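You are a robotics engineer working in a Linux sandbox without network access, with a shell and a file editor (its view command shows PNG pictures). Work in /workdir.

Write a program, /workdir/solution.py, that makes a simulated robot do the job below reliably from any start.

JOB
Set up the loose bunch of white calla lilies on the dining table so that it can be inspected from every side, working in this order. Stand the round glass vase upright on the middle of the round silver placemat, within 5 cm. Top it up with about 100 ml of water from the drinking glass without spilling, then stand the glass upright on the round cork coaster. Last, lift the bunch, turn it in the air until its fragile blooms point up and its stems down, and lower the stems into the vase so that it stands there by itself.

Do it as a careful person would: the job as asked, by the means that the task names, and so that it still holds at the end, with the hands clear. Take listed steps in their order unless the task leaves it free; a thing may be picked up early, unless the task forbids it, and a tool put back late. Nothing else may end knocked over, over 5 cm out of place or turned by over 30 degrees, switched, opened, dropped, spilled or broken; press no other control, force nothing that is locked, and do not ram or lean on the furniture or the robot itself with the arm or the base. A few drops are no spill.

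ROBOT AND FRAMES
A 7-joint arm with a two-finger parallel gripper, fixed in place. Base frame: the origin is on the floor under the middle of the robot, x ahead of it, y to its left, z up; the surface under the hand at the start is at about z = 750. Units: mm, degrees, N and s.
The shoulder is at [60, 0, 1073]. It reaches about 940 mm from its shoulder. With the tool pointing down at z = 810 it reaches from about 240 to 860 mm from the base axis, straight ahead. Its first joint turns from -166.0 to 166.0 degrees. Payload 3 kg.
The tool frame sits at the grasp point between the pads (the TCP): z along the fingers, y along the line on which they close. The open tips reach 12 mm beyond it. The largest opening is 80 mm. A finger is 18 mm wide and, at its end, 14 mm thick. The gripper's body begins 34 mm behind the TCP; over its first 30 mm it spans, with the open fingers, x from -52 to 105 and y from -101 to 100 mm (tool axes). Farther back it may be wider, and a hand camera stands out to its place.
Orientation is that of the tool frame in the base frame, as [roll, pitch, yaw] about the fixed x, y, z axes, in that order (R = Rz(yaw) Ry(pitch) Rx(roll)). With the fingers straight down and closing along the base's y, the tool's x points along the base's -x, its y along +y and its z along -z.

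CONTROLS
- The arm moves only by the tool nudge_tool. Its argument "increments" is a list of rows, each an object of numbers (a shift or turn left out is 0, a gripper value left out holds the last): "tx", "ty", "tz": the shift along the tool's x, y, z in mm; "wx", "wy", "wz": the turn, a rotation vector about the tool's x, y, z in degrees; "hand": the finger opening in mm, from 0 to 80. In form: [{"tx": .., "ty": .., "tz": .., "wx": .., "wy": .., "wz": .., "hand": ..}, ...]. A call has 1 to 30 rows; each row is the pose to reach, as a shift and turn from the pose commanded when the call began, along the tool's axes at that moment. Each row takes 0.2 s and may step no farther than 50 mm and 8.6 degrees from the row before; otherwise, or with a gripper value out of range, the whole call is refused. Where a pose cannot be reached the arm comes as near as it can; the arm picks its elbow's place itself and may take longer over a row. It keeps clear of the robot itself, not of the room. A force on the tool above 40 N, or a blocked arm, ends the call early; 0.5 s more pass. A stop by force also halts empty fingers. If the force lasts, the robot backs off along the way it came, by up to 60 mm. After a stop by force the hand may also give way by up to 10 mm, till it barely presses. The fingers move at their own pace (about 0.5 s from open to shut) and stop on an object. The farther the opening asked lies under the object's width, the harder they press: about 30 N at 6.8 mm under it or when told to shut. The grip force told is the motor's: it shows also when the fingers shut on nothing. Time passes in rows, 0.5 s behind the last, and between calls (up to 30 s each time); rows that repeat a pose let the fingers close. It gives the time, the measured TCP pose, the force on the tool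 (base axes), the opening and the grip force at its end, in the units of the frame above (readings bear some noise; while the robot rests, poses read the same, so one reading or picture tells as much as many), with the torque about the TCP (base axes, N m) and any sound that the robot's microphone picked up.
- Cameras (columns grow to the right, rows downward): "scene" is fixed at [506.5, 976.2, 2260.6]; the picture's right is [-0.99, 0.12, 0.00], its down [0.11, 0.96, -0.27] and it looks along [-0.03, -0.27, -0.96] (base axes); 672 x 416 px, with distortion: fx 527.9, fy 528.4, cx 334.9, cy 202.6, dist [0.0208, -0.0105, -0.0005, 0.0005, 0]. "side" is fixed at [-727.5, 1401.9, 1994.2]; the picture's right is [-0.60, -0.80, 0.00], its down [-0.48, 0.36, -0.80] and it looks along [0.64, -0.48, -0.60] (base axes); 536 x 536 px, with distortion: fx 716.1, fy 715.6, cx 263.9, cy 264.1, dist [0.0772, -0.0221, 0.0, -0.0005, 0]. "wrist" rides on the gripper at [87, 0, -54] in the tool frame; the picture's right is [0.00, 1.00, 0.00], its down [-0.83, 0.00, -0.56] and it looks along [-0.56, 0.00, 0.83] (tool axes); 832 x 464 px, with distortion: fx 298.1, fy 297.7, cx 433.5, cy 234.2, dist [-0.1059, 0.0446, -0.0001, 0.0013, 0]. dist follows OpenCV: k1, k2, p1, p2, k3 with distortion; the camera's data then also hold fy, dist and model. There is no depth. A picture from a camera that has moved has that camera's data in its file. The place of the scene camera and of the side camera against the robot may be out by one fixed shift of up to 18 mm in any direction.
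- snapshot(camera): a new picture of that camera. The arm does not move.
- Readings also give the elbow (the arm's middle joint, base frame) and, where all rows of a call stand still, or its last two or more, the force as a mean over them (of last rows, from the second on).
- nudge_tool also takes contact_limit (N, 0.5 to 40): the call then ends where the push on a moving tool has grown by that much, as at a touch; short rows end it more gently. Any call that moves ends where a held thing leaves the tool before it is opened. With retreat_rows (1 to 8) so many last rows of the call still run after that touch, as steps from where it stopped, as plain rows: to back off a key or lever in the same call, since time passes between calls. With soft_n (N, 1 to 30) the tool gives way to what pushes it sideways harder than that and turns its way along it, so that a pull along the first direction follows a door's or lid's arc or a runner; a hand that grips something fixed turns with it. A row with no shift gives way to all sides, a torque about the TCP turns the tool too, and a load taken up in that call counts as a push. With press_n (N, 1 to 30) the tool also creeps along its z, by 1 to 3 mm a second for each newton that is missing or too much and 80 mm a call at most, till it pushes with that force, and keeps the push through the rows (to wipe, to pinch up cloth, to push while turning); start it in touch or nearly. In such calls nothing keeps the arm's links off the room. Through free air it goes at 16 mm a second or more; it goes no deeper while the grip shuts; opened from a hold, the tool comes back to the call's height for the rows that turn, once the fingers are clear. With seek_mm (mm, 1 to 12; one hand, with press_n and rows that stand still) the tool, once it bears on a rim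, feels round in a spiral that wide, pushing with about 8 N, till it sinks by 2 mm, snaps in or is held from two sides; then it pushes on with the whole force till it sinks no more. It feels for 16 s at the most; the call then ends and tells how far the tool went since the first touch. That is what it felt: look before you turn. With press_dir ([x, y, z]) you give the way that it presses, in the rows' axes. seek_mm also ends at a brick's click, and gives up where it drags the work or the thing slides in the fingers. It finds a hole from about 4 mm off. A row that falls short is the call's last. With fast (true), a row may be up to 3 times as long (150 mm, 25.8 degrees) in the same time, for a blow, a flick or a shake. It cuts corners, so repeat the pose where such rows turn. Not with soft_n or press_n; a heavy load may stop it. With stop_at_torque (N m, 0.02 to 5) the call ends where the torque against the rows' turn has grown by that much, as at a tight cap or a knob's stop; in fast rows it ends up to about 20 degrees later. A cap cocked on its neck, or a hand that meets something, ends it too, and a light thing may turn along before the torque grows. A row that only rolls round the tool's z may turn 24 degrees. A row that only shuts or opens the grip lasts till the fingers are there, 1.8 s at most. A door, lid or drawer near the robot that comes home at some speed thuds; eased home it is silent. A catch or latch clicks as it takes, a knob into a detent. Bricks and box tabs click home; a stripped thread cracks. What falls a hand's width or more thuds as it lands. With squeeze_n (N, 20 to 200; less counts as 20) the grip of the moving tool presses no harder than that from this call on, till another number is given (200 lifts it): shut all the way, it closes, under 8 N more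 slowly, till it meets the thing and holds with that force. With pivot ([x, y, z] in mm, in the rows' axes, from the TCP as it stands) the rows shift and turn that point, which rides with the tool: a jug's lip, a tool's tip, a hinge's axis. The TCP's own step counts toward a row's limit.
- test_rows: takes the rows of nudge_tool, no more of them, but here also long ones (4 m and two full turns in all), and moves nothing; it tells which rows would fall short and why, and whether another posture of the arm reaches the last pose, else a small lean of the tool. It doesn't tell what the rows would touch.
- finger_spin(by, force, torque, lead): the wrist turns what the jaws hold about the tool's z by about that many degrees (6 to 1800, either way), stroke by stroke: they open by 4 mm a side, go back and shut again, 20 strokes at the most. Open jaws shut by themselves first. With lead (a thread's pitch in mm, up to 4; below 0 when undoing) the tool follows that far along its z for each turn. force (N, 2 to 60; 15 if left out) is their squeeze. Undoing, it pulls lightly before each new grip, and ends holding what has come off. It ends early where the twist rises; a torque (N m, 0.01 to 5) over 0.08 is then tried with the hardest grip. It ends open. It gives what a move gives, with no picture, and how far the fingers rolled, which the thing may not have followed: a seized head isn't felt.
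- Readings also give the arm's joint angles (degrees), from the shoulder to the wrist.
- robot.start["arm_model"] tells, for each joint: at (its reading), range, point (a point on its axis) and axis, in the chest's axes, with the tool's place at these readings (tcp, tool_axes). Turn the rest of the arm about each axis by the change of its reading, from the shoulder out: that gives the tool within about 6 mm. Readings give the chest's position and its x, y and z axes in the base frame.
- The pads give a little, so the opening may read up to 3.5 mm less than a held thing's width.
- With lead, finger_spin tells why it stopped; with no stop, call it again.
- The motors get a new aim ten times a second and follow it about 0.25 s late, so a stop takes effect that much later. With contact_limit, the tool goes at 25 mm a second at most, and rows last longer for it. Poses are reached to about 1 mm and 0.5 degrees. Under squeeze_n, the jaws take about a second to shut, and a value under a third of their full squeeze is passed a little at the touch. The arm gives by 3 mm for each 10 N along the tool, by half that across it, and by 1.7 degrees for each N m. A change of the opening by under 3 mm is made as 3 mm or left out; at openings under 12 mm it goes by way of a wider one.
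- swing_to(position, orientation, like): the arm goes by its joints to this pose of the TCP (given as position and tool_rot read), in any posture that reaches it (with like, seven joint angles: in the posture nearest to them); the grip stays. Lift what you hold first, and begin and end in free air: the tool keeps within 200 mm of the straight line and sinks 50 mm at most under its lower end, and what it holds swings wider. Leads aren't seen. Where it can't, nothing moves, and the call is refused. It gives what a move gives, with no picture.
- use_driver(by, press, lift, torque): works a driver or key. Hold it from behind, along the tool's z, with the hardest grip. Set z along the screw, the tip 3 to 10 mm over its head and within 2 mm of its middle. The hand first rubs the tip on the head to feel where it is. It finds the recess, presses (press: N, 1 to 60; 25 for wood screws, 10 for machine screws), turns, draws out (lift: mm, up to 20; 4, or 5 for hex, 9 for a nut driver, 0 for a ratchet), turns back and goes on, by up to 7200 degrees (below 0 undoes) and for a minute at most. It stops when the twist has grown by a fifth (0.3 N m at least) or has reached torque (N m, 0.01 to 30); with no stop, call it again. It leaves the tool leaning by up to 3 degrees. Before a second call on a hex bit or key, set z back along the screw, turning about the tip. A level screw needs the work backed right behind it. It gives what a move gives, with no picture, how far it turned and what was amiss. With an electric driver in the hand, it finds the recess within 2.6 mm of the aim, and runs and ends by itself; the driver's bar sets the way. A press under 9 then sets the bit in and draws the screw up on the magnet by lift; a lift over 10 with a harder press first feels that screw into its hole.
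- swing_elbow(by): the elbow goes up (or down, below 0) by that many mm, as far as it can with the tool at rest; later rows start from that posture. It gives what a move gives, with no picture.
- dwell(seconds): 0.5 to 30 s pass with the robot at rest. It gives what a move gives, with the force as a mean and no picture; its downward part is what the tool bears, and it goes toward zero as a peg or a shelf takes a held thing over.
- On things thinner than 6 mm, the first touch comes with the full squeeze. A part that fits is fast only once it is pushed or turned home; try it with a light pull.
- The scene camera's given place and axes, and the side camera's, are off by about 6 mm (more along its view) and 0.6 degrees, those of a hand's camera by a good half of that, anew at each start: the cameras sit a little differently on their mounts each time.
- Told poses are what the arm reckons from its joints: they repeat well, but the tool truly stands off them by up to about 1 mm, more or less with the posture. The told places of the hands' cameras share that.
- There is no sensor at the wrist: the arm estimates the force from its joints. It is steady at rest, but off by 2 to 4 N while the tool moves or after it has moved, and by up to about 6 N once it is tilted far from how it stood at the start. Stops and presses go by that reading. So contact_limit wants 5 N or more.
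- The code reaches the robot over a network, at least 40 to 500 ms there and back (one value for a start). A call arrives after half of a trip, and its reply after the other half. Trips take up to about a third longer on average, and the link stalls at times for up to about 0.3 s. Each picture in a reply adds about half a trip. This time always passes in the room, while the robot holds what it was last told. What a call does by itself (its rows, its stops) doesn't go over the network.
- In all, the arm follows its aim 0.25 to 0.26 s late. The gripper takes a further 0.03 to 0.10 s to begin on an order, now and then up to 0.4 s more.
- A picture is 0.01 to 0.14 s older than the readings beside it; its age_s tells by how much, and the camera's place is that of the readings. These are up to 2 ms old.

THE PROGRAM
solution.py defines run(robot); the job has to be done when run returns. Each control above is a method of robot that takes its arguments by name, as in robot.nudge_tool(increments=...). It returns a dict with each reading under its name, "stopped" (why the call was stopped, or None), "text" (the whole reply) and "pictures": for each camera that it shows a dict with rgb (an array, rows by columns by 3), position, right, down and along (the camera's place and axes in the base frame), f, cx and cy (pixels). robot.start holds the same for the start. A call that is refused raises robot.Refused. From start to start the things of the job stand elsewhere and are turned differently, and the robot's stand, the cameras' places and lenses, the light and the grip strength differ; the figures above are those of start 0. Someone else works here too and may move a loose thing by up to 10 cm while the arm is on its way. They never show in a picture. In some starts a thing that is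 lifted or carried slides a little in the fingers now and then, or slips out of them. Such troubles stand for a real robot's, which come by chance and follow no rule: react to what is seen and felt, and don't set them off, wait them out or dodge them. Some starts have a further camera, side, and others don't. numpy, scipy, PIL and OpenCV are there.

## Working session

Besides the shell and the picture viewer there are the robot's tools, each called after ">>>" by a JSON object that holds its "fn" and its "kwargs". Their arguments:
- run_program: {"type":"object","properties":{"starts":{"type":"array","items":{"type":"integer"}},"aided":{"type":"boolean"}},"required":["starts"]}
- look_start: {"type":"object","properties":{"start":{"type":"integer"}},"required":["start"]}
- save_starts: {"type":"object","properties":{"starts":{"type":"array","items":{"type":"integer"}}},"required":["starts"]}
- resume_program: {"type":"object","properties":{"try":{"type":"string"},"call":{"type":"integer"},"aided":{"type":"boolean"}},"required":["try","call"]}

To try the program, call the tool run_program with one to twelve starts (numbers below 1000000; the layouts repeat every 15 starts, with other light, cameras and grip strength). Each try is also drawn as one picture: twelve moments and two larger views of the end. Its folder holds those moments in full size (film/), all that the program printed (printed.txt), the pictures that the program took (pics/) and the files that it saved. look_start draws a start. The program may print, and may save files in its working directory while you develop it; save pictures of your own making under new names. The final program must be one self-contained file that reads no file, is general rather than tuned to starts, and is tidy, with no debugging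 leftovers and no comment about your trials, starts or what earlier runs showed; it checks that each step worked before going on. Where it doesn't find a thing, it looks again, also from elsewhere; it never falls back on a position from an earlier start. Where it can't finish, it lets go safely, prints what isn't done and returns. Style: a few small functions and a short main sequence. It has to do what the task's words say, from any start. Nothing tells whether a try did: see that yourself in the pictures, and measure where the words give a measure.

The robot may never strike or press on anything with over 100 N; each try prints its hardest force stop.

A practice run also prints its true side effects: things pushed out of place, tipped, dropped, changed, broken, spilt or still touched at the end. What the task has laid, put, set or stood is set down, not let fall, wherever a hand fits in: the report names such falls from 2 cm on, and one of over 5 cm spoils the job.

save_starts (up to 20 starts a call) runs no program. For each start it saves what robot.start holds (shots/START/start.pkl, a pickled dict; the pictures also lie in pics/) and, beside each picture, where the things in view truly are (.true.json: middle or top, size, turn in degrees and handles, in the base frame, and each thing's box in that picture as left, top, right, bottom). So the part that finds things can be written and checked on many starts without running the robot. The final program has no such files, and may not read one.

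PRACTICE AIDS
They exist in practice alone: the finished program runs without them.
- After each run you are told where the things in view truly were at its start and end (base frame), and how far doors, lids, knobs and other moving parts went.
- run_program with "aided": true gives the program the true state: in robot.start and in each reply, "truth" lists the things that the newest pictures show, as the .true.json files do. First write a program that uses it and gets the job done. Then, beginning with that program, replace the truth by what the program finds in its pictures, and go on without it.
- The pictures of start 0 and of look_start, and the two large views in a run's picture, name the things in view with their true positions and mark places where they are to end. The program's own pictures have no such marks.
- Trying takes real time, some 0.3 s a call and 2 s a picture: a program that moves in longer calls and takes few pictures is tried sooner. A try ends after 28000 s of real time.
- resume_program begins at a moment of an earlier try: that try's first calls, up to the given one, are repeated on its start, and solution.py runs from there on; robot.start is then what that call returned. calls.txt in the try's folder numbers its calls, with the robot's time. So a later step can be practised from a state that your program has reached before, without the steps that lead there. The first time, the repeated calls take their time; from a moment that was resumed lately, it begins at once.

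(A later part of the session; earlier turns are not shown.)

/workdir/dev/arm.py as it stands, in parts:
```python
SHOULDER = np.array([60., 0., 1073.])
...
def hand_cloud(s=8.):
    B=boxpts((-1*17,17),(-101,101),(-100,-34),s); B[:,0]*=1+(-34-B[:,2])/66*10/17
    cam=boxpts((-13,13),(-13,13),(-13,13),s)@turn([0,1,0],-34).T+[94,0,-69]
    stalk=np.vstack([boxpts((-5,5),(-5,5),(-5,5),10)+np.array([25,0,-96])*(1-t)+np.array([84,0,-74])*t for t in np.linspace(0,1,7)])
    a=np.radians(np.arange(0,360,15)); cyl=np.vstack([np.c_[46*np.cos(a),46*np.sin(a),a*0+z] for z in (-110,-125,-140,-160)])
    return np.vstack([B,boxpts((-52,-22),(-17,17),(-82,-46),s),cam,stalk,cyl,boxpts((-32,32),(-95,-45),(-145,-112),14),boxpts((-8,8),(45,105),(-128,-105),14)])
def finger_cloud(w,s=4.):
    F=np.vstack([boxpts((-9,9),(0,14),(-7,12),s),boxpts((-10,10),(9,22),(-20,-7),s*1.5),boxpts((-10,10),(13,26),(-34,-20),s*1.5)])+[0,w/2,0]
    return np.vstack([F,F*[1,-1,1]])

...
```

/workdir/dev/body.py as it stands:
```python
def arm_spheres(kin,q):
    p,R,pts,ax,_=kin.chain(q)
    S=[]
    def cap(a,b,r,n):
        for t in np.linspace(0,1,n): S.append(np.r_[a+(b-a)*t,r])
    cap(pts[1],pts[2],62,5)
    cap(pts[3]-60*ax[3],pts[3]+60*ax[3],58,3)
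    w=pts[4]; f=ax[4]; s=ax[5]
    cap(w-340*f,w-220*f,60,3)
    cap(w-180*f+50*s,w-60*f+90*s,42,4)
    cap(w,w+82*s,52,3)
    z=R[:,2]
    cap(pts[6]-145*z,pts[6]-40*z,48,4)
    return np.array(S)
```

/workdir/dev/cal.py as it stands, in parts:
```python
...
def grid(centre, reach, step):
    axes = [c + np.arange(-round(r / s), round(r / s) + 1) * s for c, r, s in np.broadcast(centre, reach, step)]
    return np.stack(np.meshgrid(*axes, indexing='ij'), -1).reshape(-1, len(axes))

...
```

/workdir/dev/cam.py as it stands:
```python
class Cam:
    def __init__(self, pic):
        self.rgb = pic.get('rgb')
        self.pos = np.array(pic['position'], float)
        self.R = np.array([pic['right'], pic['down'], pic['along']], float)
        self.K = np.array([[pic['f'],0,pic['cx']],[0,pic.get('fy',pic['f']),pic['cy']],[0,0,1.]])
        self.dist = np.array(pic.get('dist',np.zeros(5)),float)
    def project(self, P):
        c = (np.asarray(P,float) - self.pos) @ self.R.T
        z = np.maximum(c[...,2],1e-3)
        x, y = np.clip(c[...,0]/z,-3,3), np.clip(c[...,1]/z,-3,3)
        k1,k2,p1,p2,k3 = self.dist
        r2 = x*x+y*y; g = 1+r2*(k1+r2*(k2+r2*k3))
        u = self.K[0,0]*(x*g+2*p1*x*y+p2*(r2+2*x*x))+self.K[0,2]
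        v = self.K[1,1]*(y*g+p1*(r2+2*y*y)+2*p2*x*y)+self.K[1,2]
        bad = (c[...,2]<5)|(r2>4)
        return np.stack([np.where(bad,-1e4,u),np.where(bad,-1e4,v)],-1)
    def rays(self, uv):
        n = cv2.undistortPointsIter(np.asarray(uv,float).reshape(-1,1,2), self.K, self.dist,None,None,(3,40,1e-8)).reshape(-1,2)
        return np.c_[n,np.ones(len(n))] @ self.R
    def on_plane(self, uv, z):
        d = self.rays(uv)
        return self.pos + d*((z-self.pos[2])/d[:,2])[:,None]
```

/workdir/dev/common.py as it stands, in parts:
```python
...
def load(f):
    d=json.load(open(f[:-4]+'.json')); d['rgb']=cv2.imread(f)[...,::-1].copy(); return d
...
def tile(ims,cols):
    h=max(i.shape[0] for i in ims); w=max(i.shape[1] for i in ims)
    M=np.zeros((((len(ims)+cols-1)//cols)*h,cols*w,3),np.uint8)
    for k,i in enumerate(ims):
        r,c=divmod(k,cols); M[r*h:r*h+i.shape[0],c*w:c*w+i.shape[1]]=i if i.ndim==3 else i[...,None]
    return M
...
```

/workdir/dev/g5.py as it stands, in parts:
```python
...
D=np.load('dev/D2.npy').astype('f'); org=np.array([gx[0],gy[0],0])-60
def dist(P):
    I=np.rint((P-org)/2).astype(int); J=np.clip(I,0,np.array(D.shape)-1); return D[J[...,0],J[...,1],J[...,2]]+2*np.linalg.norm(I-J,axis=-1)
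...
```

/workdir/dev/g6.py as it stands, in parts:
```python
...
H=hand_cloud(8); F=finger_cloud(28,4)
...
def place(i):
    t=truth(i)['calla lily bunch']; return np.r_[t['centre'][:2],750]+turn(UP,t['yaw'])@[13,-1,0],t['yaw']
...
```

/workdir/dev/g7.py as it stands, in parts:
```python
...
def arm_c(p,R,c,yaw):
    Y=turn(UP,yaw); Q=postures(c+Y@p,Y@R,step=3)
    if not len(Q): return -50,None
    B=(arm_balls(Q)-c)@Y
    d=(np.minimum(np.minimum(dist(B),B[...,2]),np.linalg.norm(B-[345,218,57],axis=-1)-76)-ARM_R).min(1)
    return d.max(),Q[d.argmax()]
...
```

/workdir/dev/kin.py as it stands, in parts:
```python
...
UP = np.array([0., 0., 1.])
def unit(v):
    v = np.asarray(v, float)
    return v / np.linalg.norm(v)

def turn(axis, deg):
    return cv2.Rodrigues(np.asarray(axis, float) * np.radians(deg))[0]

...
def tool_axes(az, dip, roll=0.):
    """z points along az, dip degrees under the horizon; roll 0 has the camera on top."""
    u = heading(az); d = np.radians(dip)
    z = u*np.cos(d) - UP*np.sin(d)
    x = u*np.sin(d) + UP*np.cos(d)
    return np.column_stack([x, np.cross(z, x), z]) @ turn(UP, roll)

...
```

```bash
cd /workdir; cat > dev/g8.py <<'E'
import sys; A2=sys.argv; sys.argv=['x']
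exec(open('dev/g7.py').read())
Ds=ndi.gaussian_filter(D,1.2)
def sd(P): return ndi.map_coordinates(Ds,((P-org)/2).reshape(-1,3).T,order=1,mode='nearest').reshape(P.shape[:-1])
PG=grid([0,0,2.5],[8,40,8],[4,1.5,4]); Hc=hand_cloud(22)
def pose(x): return np.array(x[3:6]),tool_axes(x[0]+180,x[1],x[2])
def quality(p,R):
    m=dist(PG@R.T+p)<0.5
    if m.sum()<4: return None
    G=PG[m]; y0,y1=G[:,1].min(),G[:,1].max()
    c=np.array([G[G[:,1]<y0+1.6].mean(0),G[G[:,1]>y1-1.6].mean(0)]); W=c@R.T+p
    n=np.stack([sd(W+e*2)-sd(W-e*2) for e in np.eye(3)],-1); n/=np.linalg.norm(n,axis=1,keepdims=True)+1e-9
    l=unit(W[1]-W[0]+1e-6); ang=np.degrees(np.arccos(np.clip([-n[0]@l,n[1]@l],-1,1))).max()
    return y0,y1,ang,W
FC={w:finger_cloud(w,5) for w in range(20,81,4)}
def score(x,pl,full=False):
    p,R=pose(x); P=H@R.T+p; hc=min(dist(P).min(),P[:,2].min()+1)
    if hc<-6: return hc-100
    q=quality(p,R)
    if q is None: return -100
    w=int(np.clip(4*np.ceil((2*max(-q[0],q[1])+10)/4),20,80)); Q=FC[w]@R.T+p; fc=min(dist(Q).min(),Q[:,2].min())
    green=min(gr[tuple(np.clip(np.rint((c-org-60)/2).astype(int),0,np.array(gr.shape)-1))] for c in q[3]-(q[3]-q[3].mean(0))*0.15)
    s=min(hc,fc+5,(42-q[2])/2,12-abs(q[0]+q[1])*1.5,10 if green>0.5 else -20)
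    if s<-8: return s-60
    ac,post=arm_c(p,R,*pl)
    if post is None:
        c,yaw=pl; Y=turn(UP,yaw); v=c+Y@p-SHOULDER-Y@R[:,2]*207; a=v@Y@R[:,2]; ac=-20-0.3*max(0,np.hypot(a,np.linalg.norm(v-a*(Y@R[:,2]))-88)-715)
    if full: return 'hand %.0f fin %.0f w %.0f ang %.0f arm %.0f %s'%(hc,fc,q[1]-q[0],q[2],ac,None if post is None else post.round())
    return min(s,ac)+0.02*(s+min(ac,15))
if len(A2)>1:
  rng=np.random.default_rng(int(A2[2]))
  N=400000; X=rng.uniform([-100,-25,-180,-20,-45,15],[60,50,180,85,60,160],(N,6)); X=X[dist(X[:,3:])<6]
  keep=[]
  for x in X:
      p,R=pose(x); P=Hc@R.T+p
      if P[:,2].min()>-4 and dist(P).min()>-3: keep.append(x)
  X=np.array(keep); print(len(X),flush=True)
  for i in map(int,A2[1].split(',')):
    pl=place(i); sc=np.array([score(x,pl) for x in X]); out=[]
    for k in np.argsort(-sc)[:30]:
        x,s=X[k],sc[k]
        for it in range(700):
            y=x+rng.normal(size=6)*[4,3,4,3,3,3]*(1 if it<300 else .4)*(rng.random(6)<0.6); sy=score(y,pl)
            if sy>=s: x,s=y,sy
            if it==300 and s<-15: break
        out.append((s,x))
    print('start',i)
    for s,x in sorted(out,key=lambda a:-a[0])[:10]: print('  %.1f'%s,x.round().astype(int).tolist(),score(x,pl,True),flush=True)
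E
export OMP_NUM_THREADS=1; (python3 dev/g8.py 1,6 0 > /tmp/a.txt &  python3 dev/g8.py 0,2 1 > /tmp/b.txt; wait); cat /tmp/a.txt /tmp/b.txt
```

```text
1281
start 1
  4.9 [14, -10, 14, 30, 1, 95] hand 5 fin 2 w 63 ang 32 arm 5 [ 78.  88. -31.  41. 160.  63.  61.]
  4.1 [14, -9, 14, 37, 3, 93] hand 5 fin 2 w 62 ang 34 arm 5 [ 76.  84. -24.  45. 154.  64.  58.]
  3.7 [2, -7, 21, 26, 1, 84] hand 5 fin 2 w 56 ang 35 arm 7 [ 61.  83.  17.  42. 134.  43.  43.]
  3.2 [1, -6, 20, 21, 2, 83] hand 3 fin 2 w 57 ang 36 arm 7 [ 57.  89.  35.  34. 118.  35.  40.]
  1.9 [12, -19, 148, 90, -15, 133] hand 2 fin 1 w 69 ang 36 arm 2 [  75.   66.  -15.   76.  154.   82. -182.]
  1.7 [14, -12, 7, 56, 10, 112] hand 2 fin -3 w 75 ang 35 arm 10 [ 69.  75. -10.  57. 144.  68.  43.]
  1.7 [19, -17, 168, 46, 11, 129] hand 2 fin -3 w 75 ang 36 arm 9 [  55.   83.   18.   42.  115.   63. -155.]
  1.3 [30, 18, 8, 67, 57, 137] hand 1 fin 4 w 18 ang 40 arm 33 [49. 79. 27. 39. 57. 49. 82.]
  1.3 [-56, -6, 10, 26, -23, 89] hand 1 fin 2 w 33 ang 40 arm 12 [  78.   89.    5.   31. -127.   57.  -38.]
  0.3 [-45, -3, 5, 16, -20, 67] hand 1 fin 3 w 36 ang 39 arm 0 [  67.   94.   34.   28. -162.   48.  -44.]
start 6
  8.8 [-64, 0, -1, 8, -20, 61] hand 10 fin 3 w 38 ang 25 arm 10 [ 96.  88. -39.  45. -75.  48. -47.]
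  8.8 [-71, 8, -1, 5, -18, 62] hand 9 fin 3 w 39 ang 22 arm 10 [ 86.  89. -15.  31. -82.  58. -62.]
  8.7 [-69, 6, -2, 6, -18, 62] hand 10 fin 4 w 39 ang 23 arm 8 [ 86.  87. -16.  35. -86.  57. -59.]
  8.5 [-64, 1, 1, 9, -19, 59] hand 8 fin 6 w 38 ang 25 arm 8 [100.  90. -50.  46. -63.  44. -47.]
  8.5 [-64, 1, 0, 9, -19, 59] hand 8 fin 6 w 38 ang 24 arm 8 [ 98.  89. -44.  45. -68.  46. -47.]
  6.9 [-65, 1, 9, 8, -21, 61] hand 7 fin 5 w 39 ang 29 arm 11 [ 93.  86. -30.  44. -83.  52. -38.]
  6.7 [-61, -3, 6, 10, -20, 68] hand 6 fin 2 w 38 ang 29 arm 6 [  75.   79.   10.   52. -128.   67.  -38.]
  6.5 [-65, -4, 2, 6, -16, 73] hand 6 fin 3 w 48 ang 29 arm 7 [-86. -89. 144.  41. -80.  53. -44.]
  6.0 [-69, 9, -1, 8, -19, 49] hand 6 fin 4 w 36 ang 25 arm 6 [ 91.  89. -31.  37. -67.  50. -59.]
  5.9 [-65, -3, 1, 9, -17, 73] hand 6 fin 4 w 46 ang 31 arm 10 [-91. -84. 160.  44. -96.  59. -44.]
1263
start 0
  8.4 [-62, -2, 2, 9, -19, 63] hand 8 fin 3 w 38 ang 25 arm 8 [ 87.  90. -31.  37. -87.  48. -44.]
  7.5 [-62, -1, 5, 9, -19, 62] hand 7 fin 4 w 38 ang 26 arm 8 [  81.   87.  -13.   38. -106.   54.  -41.]
  7.3 [-61, -1, 2, 8, -20, 61] hand 8 fin 3 w 36 ang 26 arm 7 [ 93.  94. -51.  38. -67.  41. -44.]
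  4.9 [-67, -2, 1, 8, -17, 81] hand 5 fin 2 w 56 ang 32 arm 8 [  75.   88.    7.   32. -119.   62.  -53.]
  4.8 [-64, -4, -3, 9, -10, 82] hand 5 fin 4 w 58 ang 32 arm 5 [ 93.  97. -59.  35. -56.  44. -53.]
  4.6 [32, 8, 159, 49, 42, 111] hand 5 fin 3 w 16 ang 33 arm 8 [  37.   94.   61.   33.   26.   53. -128.]
  4.2 [-63, -7, -3, 11, -13, 90] hand 5 fin 2 w 69 ang 34 arm 7 [ 96.  95. -59.  41. -62.  44. -47.]
  4.1 [-64, -3, 5, 7, -22, 73] hand 5 fin 3 w 44 ang 34 arm 6 [-88. -94. 130.  35. -65.  45. -44.]
  3.7 [17, -9, 11, 42, 6, 97] hand 3 fin 2 w 64 ang 35 arm 10 [ 76.  79. -32.  60. 153.  78.  58.]
  3.7 [-66, 9, 0, 11, -21, 48] hand 5 fin 5 w 34 ang 32 arm 4 [ 88.  91. -37.  34. -65.  44. -59.]
start 2
  9.3 [-66, 1, -2, 8, -18, 61] hand 10 fin 4 w 38 ang 23 arm 10 [-82. -84. 150.  47. -79.  56. -50.]
  8.9 [43, 5, -19, 47, 47, 115] hand 9 fin 3 w 16 ang 21 arm 16 [ 71.  77. -28.  51. 119.  85.  40.]
  8.9 [46, 2, -19, 49, 48, 119] hand 9 fin 3 w 15 ang 25 arm 15 [40. 85. 44. 44. 51. 65. 43.]
  8.5 [-70, 5, -1, 7, -20, 63] hand 10 fin 5 w 39 ang 26 arm 13 [  85.   83.    1.   42. -101.   68.  -56.]
  8.3 [-64, -1, 7, 8, -20, 63] hand 8 fin 3 w 38 ang 26 arm 8 [-81. -84. 150.  49. -83.  56. -38.]
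  8.1 [-73, 13, 1, 4, -20, 49] hand 8 fin 5 w 38 ang 25 arm 8 [  76.   91.   31.   31. -119.   72.  -65.]
  7.8 [44, -11, -22, 35, 21, 108] hand 7 fin 2 w 51 ang 26 arm 10 [ 68.  90. -28.  35. 135.  90.  37.]
  7.6 [48, -2, -19, 55, 54, 126] hand 7 fin 2 w 15 ang 25 arm 13 [ 71.  89. -46.  38. 141.  96.  46.]
  7.1 [-74, 18, -1, 5, -21, 46] hand 7 fin 3 w 36 ang 28 arm 7 [ 99.  94. -51.  33. -28.  52. -74.]
  6.2 [-74, 5, 2, 6, -20, 74] hand 9 fin 3 w 46 ang 30 arm 6 [  80.   91.   25.   28. -119.   76.  -62.]
```

```bash
cd /workdir; cat > dev/f1.py <<'E'
__name__='x'
exec(open('dev/g5.py').read())
from scipy.optimize import least_squares
FL=[[(14,-6,62,8),(38,-15,106,7),(70,-32,127,7),(110,-58,156,24),(142,-80,184,34),(175,-90,205,5)],
[(14,2,62,8),(45,2,110,7),(95,4,160,7),(112,7,208,20),(145,12,245,32),(180,15,285,5)],
[(10,10,62,8),(30,27,106,7),(56,55,145,7),(60,85,180,19),(55,102,205,24),(100,112,238,6)],
[(-3,14,62,7),(-13,39,112,6),(-25,67,152,6),(-38,95,185,16),(-55,122,220,22),(-85,138,280,5)],
[(-14,8,62,7),(-34,19,105,6),(-55,28,133,7),(-105,45,175,20),(-150,42,212,32),(-175,50,262,6)],
[(-12,-2,62,6),(-32,-1,108,6),(-48,-3,150,6),(-58,-8,195,16),(-70,-14,235,28),(-100,-20,262,5)],
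[(-4,-12,62,7),(-18,-16,100,6),(-26,-28,118,7),(-45,-65,142,28),(-55,-100,168,36),(-70,-135,212,5)],
[(8,-10,62,7),(25,-16,108,7),(46,-30,160,7),(70,-36,196,22),(105,-48,228,34),(125,-55,270,5)],
[(3,-4,62,7),(15,-5,110,7),(26,-16,165,8),(30,-18,196,17),(25,-14,228,24),(20,-12,262,6)],
[(3,6,62,7),(15,15,110,7),(25,28,168,8),(25,38,215,20),(22,42,262,36),(30,62,298,10)]]
FOOT=[(0,0,16,29),(0,0,48,19),(2,1,66,20)]
def seg_d(P,N):
    a,b=N[:-1],N[1:]; ab=b[:,:3]-a[:,:3]; d=P[:,None]-a[:,:3]
    t=np.clip((d*ab).sum(-1)/(ab*ab).sum(-1),0,1)
    return (np.linalg.norm(d-t[...,None]*ab,axis=-1)-(a[:,3]+t*(b[:,3]-a[:,3]))).min(1)
rng=np.random.default_rng(0)
I=np.argwhere((D>-6)&(D<14)); I=I[rng.choice(len(I),70000,replace=False)]; P=I*2.+org; k=P[:,2]>60; P=P[k]; t=D[tuple(I[k].T)]
FL=[np.array(f,float) for f in FL]; FOOT=np.array(FOOT,float); F0=[f.copy() for f in FL]
for it in range(3):
    for j in range(len(FL)):
        near=seg_d(P,FL[j])<45; Q=P[near]; tt=t[near]
        rest=np.min([seg_d(Q,f) for k,f in enumerate(FL) if k!=j]+[seg_d(Q,FOOT)],0)
        def res(x):
            N=x.reshape(-1,4); e=np.minimum(seg_d(Q,N),rest)-tt
            w=np.where(Q[:,2]>140,np.where(e>0,1.3,0.8),np.where(e>0,0.8,1.2))
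            return np.r_[e*w,((N-F0[j])*np.array([[3,3,20,12],[2,2,4,12],[1,1,2,12],[.5,.5,.5,.5],[.5,.5,.5,.5],[.5,.5,.5,2]])).ravel()]
        r=least_squares(res,FL[j].ravel(),loss='soft_l1',f_scale=6,max_nfev=12); FL[j]=r.x.reshape(-1,4)
    e=np.min([seg_d(P,f) for f in FL]+[seg_d(P,FOOT)],0)-t; print(it,e.std(),np.percentile(e,[1,5,50,95,99,100]).round(1),flush=True)
for f in FL: print(f.round().astype(int).tolist(),',')
pickle.dump(FL,open('dev/fl.pkl','wb'))
cams=pickle.load(open('dev/cams.pkl','rb')); ims=[]
for k in (38,39,21,44,48,36,28,34,5,8,10,27):
    c=Cam(cams[k]); im=c.rgb[...,::-1].copy(); im=cv2.resize(im,None,fx=2,fy=2); m=np.zeros(im.shape[:2],np.uint8)
    for f in FL+[FOOT]:
        m[:]=0
        for a,b in zip(f,f[1:]):
            for s in np.linspace(0,1,14):
                n=a+(b-a)*s; u=c.project(n[:3])*2+.5; cv2.circle(m,tuple(u.round().astype(int).tolist()),int(round(2*n[3]*c.K[0,0]/((n[:3]-c.pos)@c.R[2]))),255,-1)
        cv2.drawContours(im,cv2.findContours(m,0,1)[0],-1,(0,0,255),1)
    u=(c.project(np.array([0,0,165.]))*2).astype(int); im=cv2.getRectSubPix(im,(800,700),tuple(map(float,u))); ims.append(cv2.resize(im,None,fx=.5,fy=.5,interpolation=cv2.INTER_AREA))
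cv2.imwrite('dev/m.png',tile(ims,4))
E
time python3 dev/f1.py
```

```text
0 7.7227534266209785 [-22.5 -15.2  -1.3   9.6  21.9  38.1]
1 6.983599245481193 [-22.5 -14.7  -1.1   7.9  16.3  33. ]
2 6.683170247056789 [-21.4 -13.5  -1.1   7.8  16.3  33. ]
[[6, -5, 62, 8], [35, -13, 106, 7], [69, -34, 129, 6], [116, -45, 158, 28], [144, -72, 178, 46], [143, -72, 178, 5]] ,
[[7, 2, 62, 8], [41, 3, 113, 7], [135, -8, 180, 16], [54, 21, 163, 11], [130, 4, 243, 39], [163, 14, 265, 26]] ,
[[2, 10, 62, 8], [30, 28, 107, 6], [62, 54, 154, 11], [59, 95, 196, 32], [-50, 109, 252, -8], [87, 105, 226, 22]] ,
[[1, 9, 62, 11], [-22, 60, 148, 6], [-56, 119, 210, 26], [-5, 12, 183, 13], [-99, 135, 237, 17], [-43, 135, 256, 25]] ,
[[-16, 9, 62, 7], [-35, 18, 105, 7], [-49, 23, 131, 10], [-119, 47, 188, 27], [-144, 42, 215, 48], [-161, 4, 223, 7]] ,
[[-11, 0, 62, 9], [-40, -2, 130, 6], [-55, -7, 199, 28], [-36, -13, 242, 27], [-83, -20, 229, 25], [-90, -6, 244, 15]] ,
[[1, -18, 62, 7], [-19, -17, 101, 7], [-24, -27, 117, 7], [-49, -89, 162, 37], [-49, -89, 162, 53], [-53, -87, 150, 5]] ,
[[6, -12, 62, 8], [29, -18, 144, 12], [73, -58, 202, 21], [58, -13, 169, 13], [90, -47, 234, 36], [161, -62, 300, 16]] ,
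[[5, -2, 62, 7], [-7, 1, 146, 5], [35, -18, 188, 19], [-17, -144, 214, -13], [28, 18, 228, 42], [-1, 23, 259, 19]] ,
[[2, 7, 62, 7], [17, 9, 111, 12], [25, 25, 147, 10], [11, 57, 258, 32], [70, 46, 280, 24], [55, 88, 303, 7]] ,Traceback (most recent call last):
  File "/workdir/dev/f1.py", line 41, in <module>
    n=a+(b-a)*s; u=c.project(n[:3])*2+.5; cv2.circle(m,tuple(u.round().astype(int).tolist()),int(round(2*n[3]*c.K[0,0]/((n[:3]-c.pos)@c.R[2]))),255,-1)
                                          ~~~~~~~~~~^^^^^^^^^^^^^^^^^^^^^^^^^^^^^^^^^^^^^^^^^^^^^^^^^^^^^^^^^^^^^^^^^^^^^^^^^^^^^^^^^^^^^^^^^^^^^^^^^^^
cv2.error: OpenCV(4.12.0) /io/opencv/modules/imgproc/src/drawing.cpp:1912: error: (-215:Assertion failed) radius >= 0 && thickness <= MAX_THICKNESS && 0 <= shift && shift <= XY_SHIFT in function 'circle'


real	1m1.724s
user	1m34.652s
sys	0m0.469s
```

View /workdir/dev/m.png

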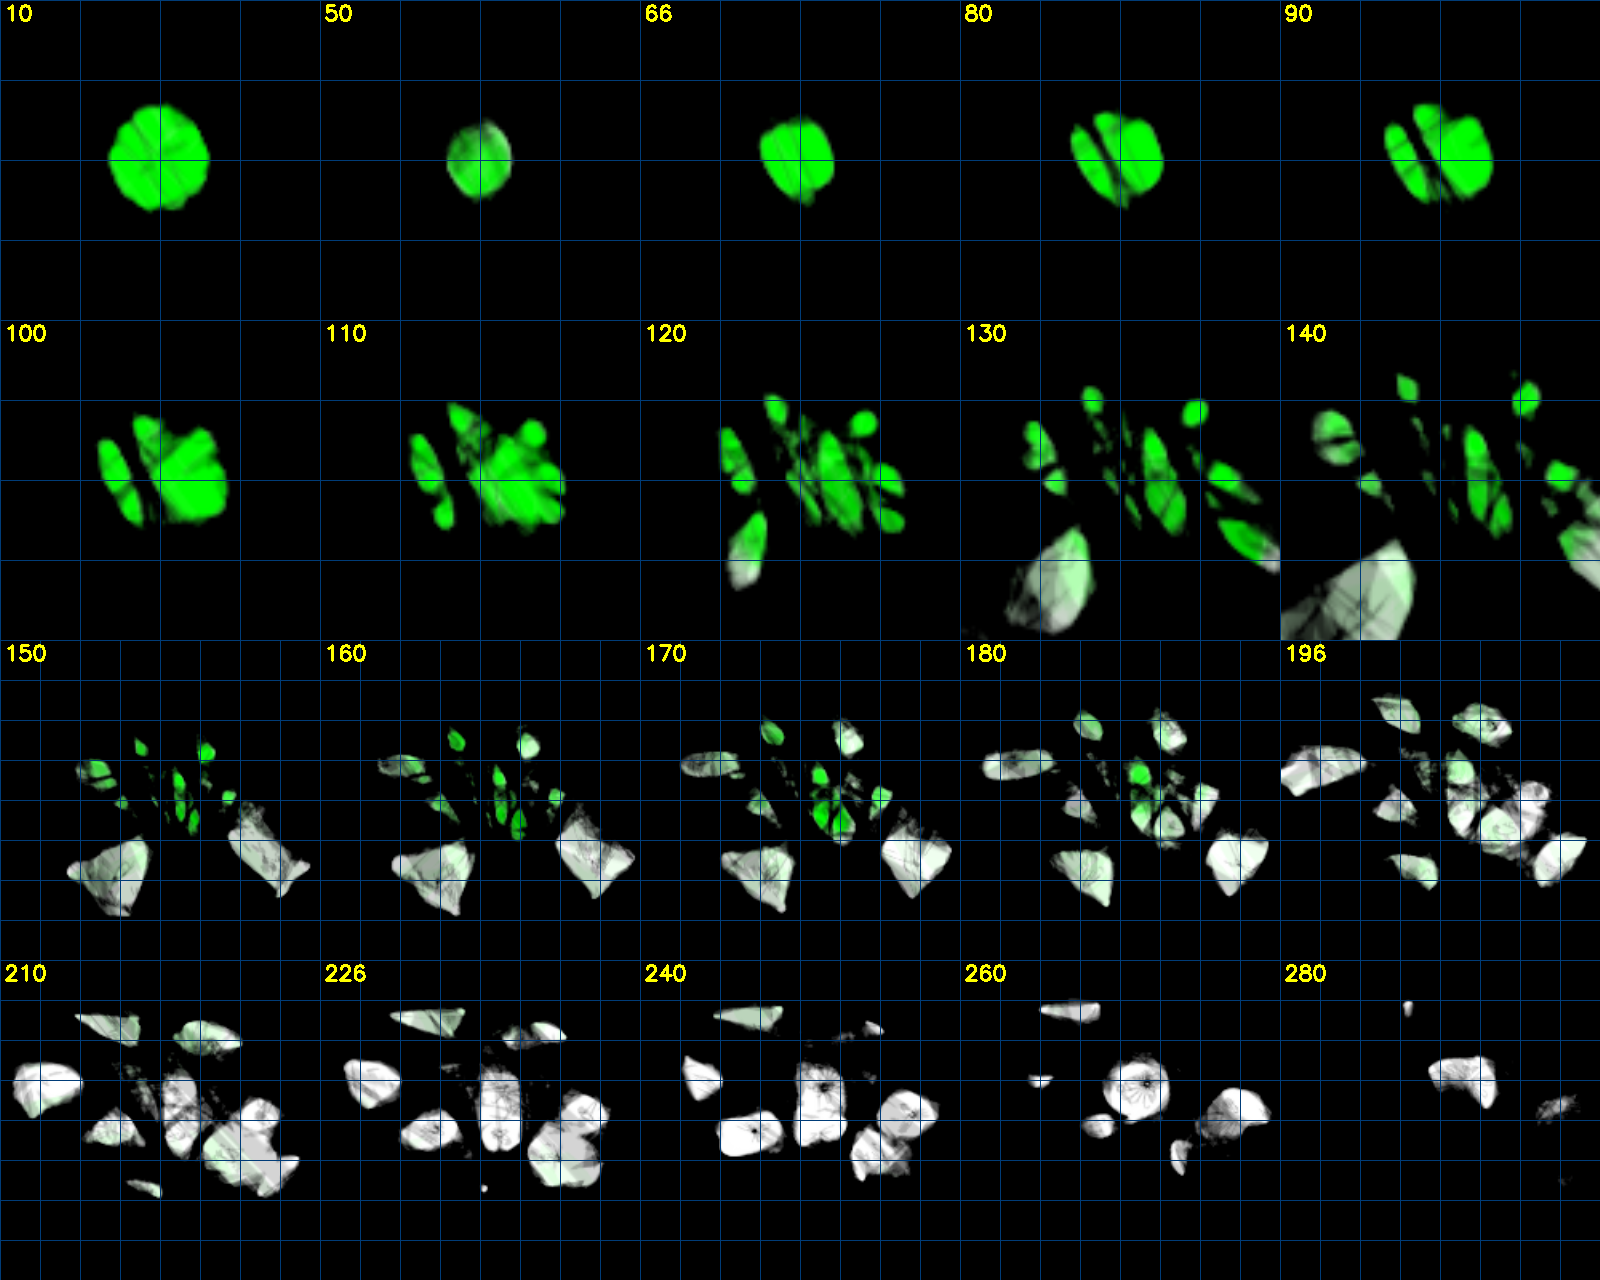

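```bash
cd /workdir; cat > dev/f2.py <<'E'
exec(open('dev/common.py').read())
from scipy import ndimage as ndi
from scipy.optimize import least_squares
FL=[[(14,-6,62,8),(38,-15,106,7),(70,-32,127,7),(110,-55,156,24),(140,-76,180,36),(180,-88,200,5)],
[(14,2,62,8),(45,2,110,7),(95,4,160,7),(112,7,208,20),(140,10,245,34),(190,15,285,5)],
[(10,10,62,8),(30,27,106,7),(56,55,145,7),(60,85,180,19),(58,102,205,28),(100,112,238,6)],
[(-3,14,62,7),(-13,39,112,6),(-25,67,152,6),(-38,95,185,16),(-55,122,220,26),(-85,138,280,5)],
[(-14,8,62,7),(-34,19,105,6),(-55,28,133,7),(-105,45,175,20),(-148,42,212,36),(-175,50,262,6)],
[(-12,-2,62,6),(-32,-1,108,6),(-48,-3,150,6),(-58,-8,195,16),(-68,-14,235,30),(-100,-20,262,5)],
[(-4,-12,62,7),(-18,-16,100,6),(-26,-28,118,7),(-42,-62,142,28),(-52,-95,166,42),(-70,-135,212,5)],
[(8,-10,62,7),(25,-16,108,7),(46,-30,160,7),(70,-36,196,22),(100,-48,228,36),(125,-55,270,5)],
[(3,-4,62,7),(15,-5,110,7),(26,-16,165,8),(30,-18,196,17),(25,-14,228,24),(20,-12,262,6)],
[(3,6,62,7),(15,15,110,7),(25,28,168,8),(25,38,215,20),(22,42,262,36),(40,70,298,10)]]
FOOT=np.array([(0,0,20,26),(0,0,48,19),(2,1,66,20)],float)
FL=np.array(FL,float); F0=FL.copy(); PK=pickle.load(open('dev/cams.pkl','rb')); cams=[Cam(p) for p in PK]
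def draw(FL):
    ims=[]
    for k in (38,39,21,44,48,36,28,34,5,8,10,27):
        c=cams[k]; im=c.rgb[...,::-1].copy(); im=cv2.resize(im,None,fx=2,fy=2); m=np.zeros(im.shape[:2],np.uint8)
        for f in list(FL)+[FOOT]:
            m[:]=0
            for a,b in zip(f,f[1:]):
                for s in np.linspace(0,1,24):
                    n=a+(b-a)*s; u=c.project(n[:3])*2+.5; cv2.circle(m,tuple(u.round().astype(int).tolist()),int(round(2*n[3]*c.K[0,0]/((n[:3]-c.pos)@c.R[2]))),255,-1)
            cv2.drawContours(im,cv2.findContours(m,0,1)[0],-1,(0,0,255),1)
        u=(c.project(np.array([0,0,165.]))*2).astype(int); im=cv2.getRectSubPix(im,(800,700),tuple(map(float,u))); ims.append(cv2.resize(im,None,fx=.5,fy=.5,interpolation=cv2.INTER_AREA))
    cv2.imwrite('dev/m.png',tile(ims,4))
def rd(O,V,N):
    a,b=N[:-1],N[1:]; ab=b[:,:3]-a[:,:3]; w=a[None,:,:3]-O[:,None]
    w=w-(w*V[:,None]).sum(-1,keepdims=True)*V[:,None]; e=ab[None]-(V@ab.T)[...,None]*V[:,None]
    L=np.linalg.norm(e,axis=-1)+1e-6; t0=-(w*e).sum(-1)/L**2; h=np.linalg.norm(w+t0[...,None]*e,axis=-1); dr=b[:,3]-a[:,3]; k=np.clip(dr/L,-.99,.99)
    t=np.clip(t0+h*k/np.sqrt(1-k*k)/L,0,1)
    return (np.linalg.norm(w+t[...,None]*e,axis=-1)-a[:,3]-t*dr).min(1)
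rng=np.random.default_rng(0); O=[];V=[];Tt=[]
fm=np.zeros((464,832),np.uint8); cv2.fillPoly(fm,[np.array([[90,464],[245,295],[345,295],[345,420],[280,464]]),np.array([[520,295],[625,295],[780,464],[580,464],[520,420]])],1)
for c,p in zip(cams,PK):
    m=p['mask']>0.5; m=ndi.binary_closing(m)|m; s=np.where(m,.5-ndi.distance_transform_edt(m),ndi.distance_transform_edt(~m)-.5)
    y,x=np.nonzero((np.abs(s)<5)&(fm==0)); k=rng.choice(len(x),min(len(x),5000),replace=False); x,y=x[k],y[k]
    v=c.rays(np.c_[x,y]); v/=np.linalg.norm(v,axis=1,keepdims=True); o=np.tile(c.pos,(len(v),1))
    d=np.min([rd(o,v,f) for f in FL],0); ok=np.nonzero(np.abs(d)<22)[0][:800]
    O.append(o[ok]);V.append(v[ok]);Tt.append(s[y,x][ok]*np.linalg.norm(c.pos-[0,0,180])/298*0.9)
O,V,Tt=map(np.concatenate,(O,V,Tt)); print(len(O))
for it in range(3):
    Dm=np.array([rd(O,V,f) for f in list(FL)+[FOOT]])
    for j in range(len(FL)):
        rest=np.delete(Dm,j,0).min(0); k=(Dm[j]<25)&(rest>-6); o,v,tt,rs=O[k],V[k],Tt[k],rest[k]
        def res(x):
            N=x.reshape(-1,4); e=np.minimum(rd(o,v,N),rs)-tt; e=np.sign(e)*np.sqrt(2*16*np.log1p(e*e/32))
            return np.r_[e,((N-F0[j])*np.array([[9,9,60,30],[5,5,20,20],[4,4,6,20],[2,2,2,2],[1.5,1.5,1.5,1.5],[1,1,1,4]])).ravel()]
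        FL[j]=least_squares(res,FL[j].ravel(),max_nfev=10).x.reshape(-1,4); Dm[j]=rd(O,V,FL[j])
    e=Dm.min(0)-Tt; print(it,np.percentile(e,[1,5,25,50,75,95,99]).round(1),flush=True)
for f in FL: print(f.round().astype(int).tolist(),',')
pickle.dump(FL,open('dev/fl.pkl','wb')); draw(FL)
E
time python3 dev/f2.py
```

```text
38987
0 [-20.3 -12.9  -3.2  -0.2   3.4  12.9  20.2]
1 [-20.5 -12.7  -3.   -0.1   3.3  12.5  20.1]
2 [-20.2 -12.4  -3.   -0.1   3.2  12.6  20.2]
[[13, -6, 62, 8], [35, -15, 106, 7], [70, -32, 127, 7], [119, -62, 155, 21], [151, -81, 176, 40], [184, -82, 217, 6]] ,
[[13, 2, 62, 8], [42, 2, 110, 6], [95, 5, 159, 7], [118, 3, 207, 19], [140, 12, 250, 30], [206, 16, 295, 3]] ,
[[10, 10, 62, 8], [29, 26, 106, 7], [56, 54, 144, 7], [69, 81, 186, 16], [33, 107, 207, 15], [96, 112, 233, 12]] ,
[[-3, 14, 62, 7], [-14, 39, 112, 7], [-24, 66, 152, 7], [-42, 95, 187, 16], [-54, 121, 216, 27], [-90, 145, 278, 4]] ,
[[-15, 8, 62, 7], [-34, 20, 105, 6], [-53, 29, 134, 7], [-109, 49, 177, 18], [-170, 31, 201, 24], [-136, 76, 235, 11]] ,
[[-13, -3, 62, 6], [-33, 0, 108, 6], [-47, -3, 149, 6], [-56, -7, 196, 19], [-52, -18, 239, 29], [-109, -5, 247, 4]] ,
[[-4, -12, 62, 7], [-19, -17, 100, 6], [-26, -28, 118, 7], [-40, -70, 141, 20], [-59, -100, 166, 43], [-81, -120, 204, 3]] ,
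[[8, -10, 62, 7], [25, -16, 108, 7], [46, -27, 160, 7], [77, -37, 205, 22], [81, -49, 249, 22], [144, -58, 270, 4]] ,
[[3, -4, 62, 7], [7, -8, 110, 7], [22, -20, 165, 8], [25, -21, 198, 15], [28, -15, 229, 24], [-20, -4, 263, 7]] ,
[[3, 6, 62, 7], [16, 15, 110, 7], [25, 29, 168, 8], [28, 39, 216, 17], [24, 37, 260, 34], [63, 79, 298, 9]] ,
real	0m57.216s
user	1m29.527s
sys	0m0.596s
```

View /workdir/dev/m.png

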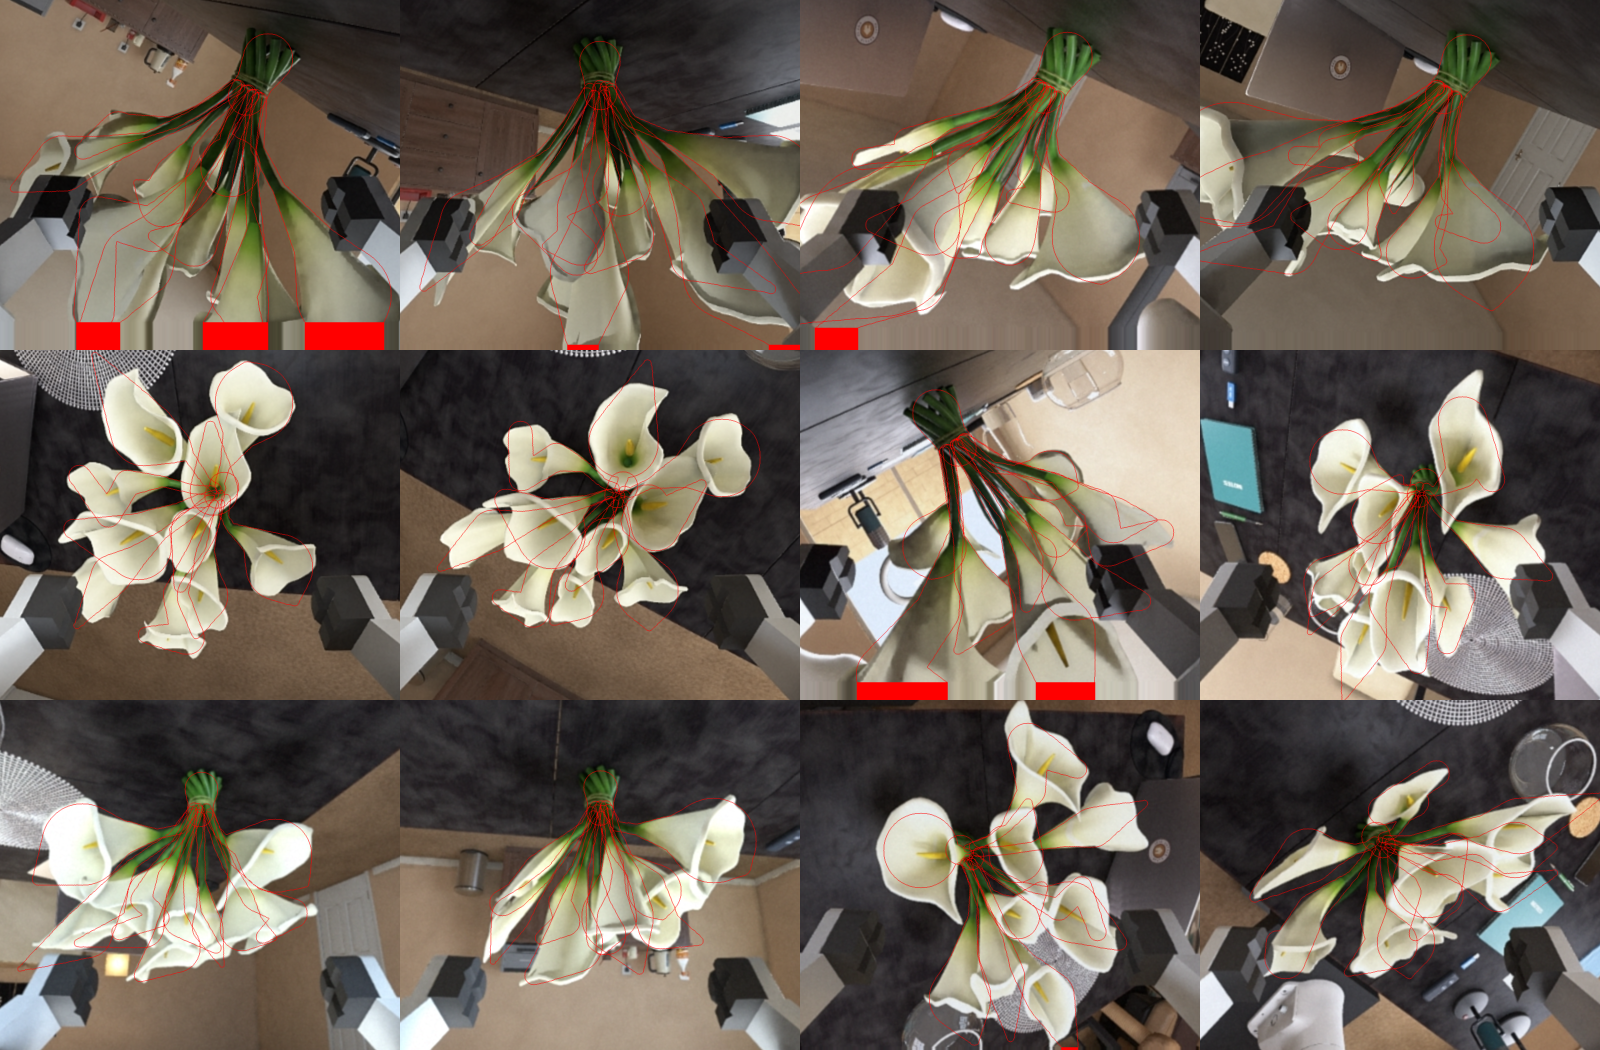

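```bash
cd /workdir; cat > dev/f3.py <<'E'
__name__='x'
exec(open('dev/g5.py').read())
from scipy.spatial import ConvexHull
FL=pickle.load(open('dev/fl.pkl','rb')); PK=pickle.load(open('dev/cams.pkl','rb')); cams=[Cam(p) for p in PK]
AX=np.array([(150,-75,180),(142,12,248),(58,105,208),(-55,125,228),(-150,42,214),(-66,-14,238),(-52,-98,168),(98,-48,232),(25,-14,232),(24,42,265)],float)
BASE=FL[:,2,:3]
P=np.argwhere(D<0)*2.+org; P=P[P[:,2]>118]
def cd(P,b,c):
    u=c-b; t=np.clip((P-b)@u/(u@u),0,1.15); return np.linalg.norm(P-b-t[:,None]*u,axis=1)-t*np.array(30)
RAD=[46,36,34,34,44,32,52,38,24,40]
dd=np.array([np.linalg.norm(P-b-np.clip((P-b)@(c-b)/((c-b)@(c-b)),0,1.1)[:,None]*(c-b),axis=1)/(8+r*np.clip((P-b)@(c-b)/((c-b)@(c-b)),0,1)) for b,c,r in zip(BASE,AX,RAD)])
own=dd.argmin(0); RIM=[]; K=6
for j in range(10):
    u=unit(AX[j]-BASE[j]); Q=P[(own==j)&(dd[j]<1.7)&((P-BASE[j])@u>0.55*np.linalg.norm(AX[j]-BASE[j]))]; Q=Q[ConvexHull(Q).vertices]
    sel=list(np.linspace(0,len(Q)-1,K).astype(int))
    for it in range(4):
        for k in range(K):
            sel[k]=max(range(len(Q)),key=lambda m:ConvexHull(np.vstack([BASE[j],Q[sel[:k]+[m]+sel[k+1:]]]),qhull_options='QJ').volume)
    r=Q[sel]; e1=unit(np.cross(u,UP)); e2=np.cross(u,e1); w=r-r.mean(0); RIM.append(r[np.argsort(np.arctan2(w@e2,w@e1))])
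RIM=np.array(RIM)
def rings(b,r,ts=(0,.35,.7,1)):
    c=r.mean(0); return np.array([b+t*(c-b)+(0.1+0.9*t**1.25)*(r-c) for t in ts])
def paint(m,c,b,r):
    U=np.rint(c.project(rings(b,r))*8).astype(np.int32)
    if U.min()<-20000: return
    for k in range(3): cv2.fillConvexPoly(m,cv2.convexHull(U[k:k+2].reshape(-1,2)),1,8,3)
fm=np.zeros((464,832),np.uint8); cv2.fillPoly(fm,[np.array([[90,464],[245,295],[345,295],[345,420],[280,464]]),np.array([[520,295],[625,295],[780,464],[580,464],[520,420]])],1)
W=[]
for c,p in zip(cams,PK):
    m=cv2.morphologyEx((p['mask']>0.5).astype(np.uint8),cv2.MORPH_CLOSE,np.ones((5,5))); W.append((np.where(m>0,1.,-.7)*(1-fm)).astype('f'))
rng=np.random.default_rng(0)
for it in range(3):
  for j in range(10):
    Wj=[];box=[]
    for c,w in zip(cams,W):
        m=np.zeros((464,832),np.uint8)
        for k in range(10):
            if k!=j: paint(m,c,BASE[k],RIM[k])
        Wj.append(np.where(m>0,np.minimum(w,0)*0.7,w).astype('f'))
        U=c.project(rings(BASE[j],RIM[j])).reshape(-1,2); lo=np.clip(U.min(0)-30,0,[830,462]).astype(int); hi=np.clip(U.max(0)+30,1,[832,464]).astype(int); box.append((slice(lo[1],hi[1]),slice(lo[0],hi[0])))
    m=np.zeros((464,832),np.uint8)
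    def f(r):
        s=0
        for c,w,b in zip(cams,Wj,box):
            m[b]=0; paint(m,c,BASE[j],r); s+=float((w[b]*m[b]).sum())
        return s
    s=f(RIM[j])
    for k in range(420):
        r=RIM[j].copy(); r[k%K]+=rng.normal(size=3)*(6 if it<2 else 3); t=f(r)
        if t>s+8: RIM[j],s=r,t
  print(it,flush=True)
pickle.dump((FL[:,:3,:3],RIM),open('dev/model.pkl','wb'))
for s,r in zip(FL[:,:3,:3],RIM): print(np.r_[s,r].round().astype(int).ravel().tolist())
ims=[]
for k in (38,39,21,44,48,36,28,34,5,8,10,27):
    c=cams[k]; im=c.rgb[...,::-1].copy()
    for j in range(10):
        m=np.zeros((464,832),np.uint8); paint(m,c,BASE[j],RIM[j]); cv2.drawContours(im,cv2.findContours(m,0,1)[0],-1,(0,0,255),1)
    u=c.project(np.array([0,0,165.])); ims.append(cv2.getRectSubPix(im,(400,330),tuple(map(float,u))))
cv2.imwrite('dev/m.png',tile(ims,4))
E
time python3 dev/f3.py
```

```text
0
1
2
[13, -6, 62, 35, -15, 106, 70, -32, 127, 176, -41, 214, 133, -123, 183, 125, -86, 222, 158, -120, 144, 197, -77, 152, 93, -50, 159]
[13, 2, 62, 42, 2, 110, 95, 5, 159, 138, 46, 260, 92, 12, 249, 135, -28, 252, 132, -16, 220, 198, 1, 271, 184, 34, 278]
[10, 10, 62, 29, 26, 106, 56, 54, 144, 6, 105, 217, 43, 127, 214, 111, 101, 224, 100, 122, 250, 86, 97, 217, 62, 64, 137]
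[-3, 14, 62, -14, 39, 112, -24, 66, 152, -36, 82, 191, -78, 133, 230, -31, 148, 284, -19, 141, 229, -117, 134, 224, -101, 139, 263]
[-15, 8, 62, -34, 20, 105, -53, 29, 134, -101, 46, 263, -105, 55, 262, -140, 84, 247, -152, 74, 183, -223, 22, 191, -158, 2, 213]
[-13, -3, 62, -33, 0, 108, -47, -3, 149, -25, -28, 260, -22, 1, 265, -49, 10, 234, -102, 1, 251, -63, -43, 243, -100, -44, 241]
[-4, -12, 62, -19, -17, 100, -26, -28, 118, 7, -86, 226, -52, -67, 196, -110, -70, 167, -121, -98, 144, -84, -143, 125, -24, -149, 164]
[8, -10, 62, 25, -16, 108, 46, -27, 160, 81, 5, 221, 144, -71, 231, 62, -51, 277, 83, -83, 234, 134, -25, 222, 158, -64, 220]
[3, -4, 62, 7, -8, 110, 22, -20, 165, -70, 2, 238, 30, -45, 217, 0, -27, -32, 104, 38, 233, -13, 33, -13, -16, -3, 274]
[3, 6, 62, 16, 15, 110, 25, 29, 168, 3, -25, 237, 90, 40, 306, 9, 37, 235, 66, 91, 304, -1, 76, 278, -25, 56, 275]
real	1m3.609s
user	1m4.239s
sys	0m0.800s
```

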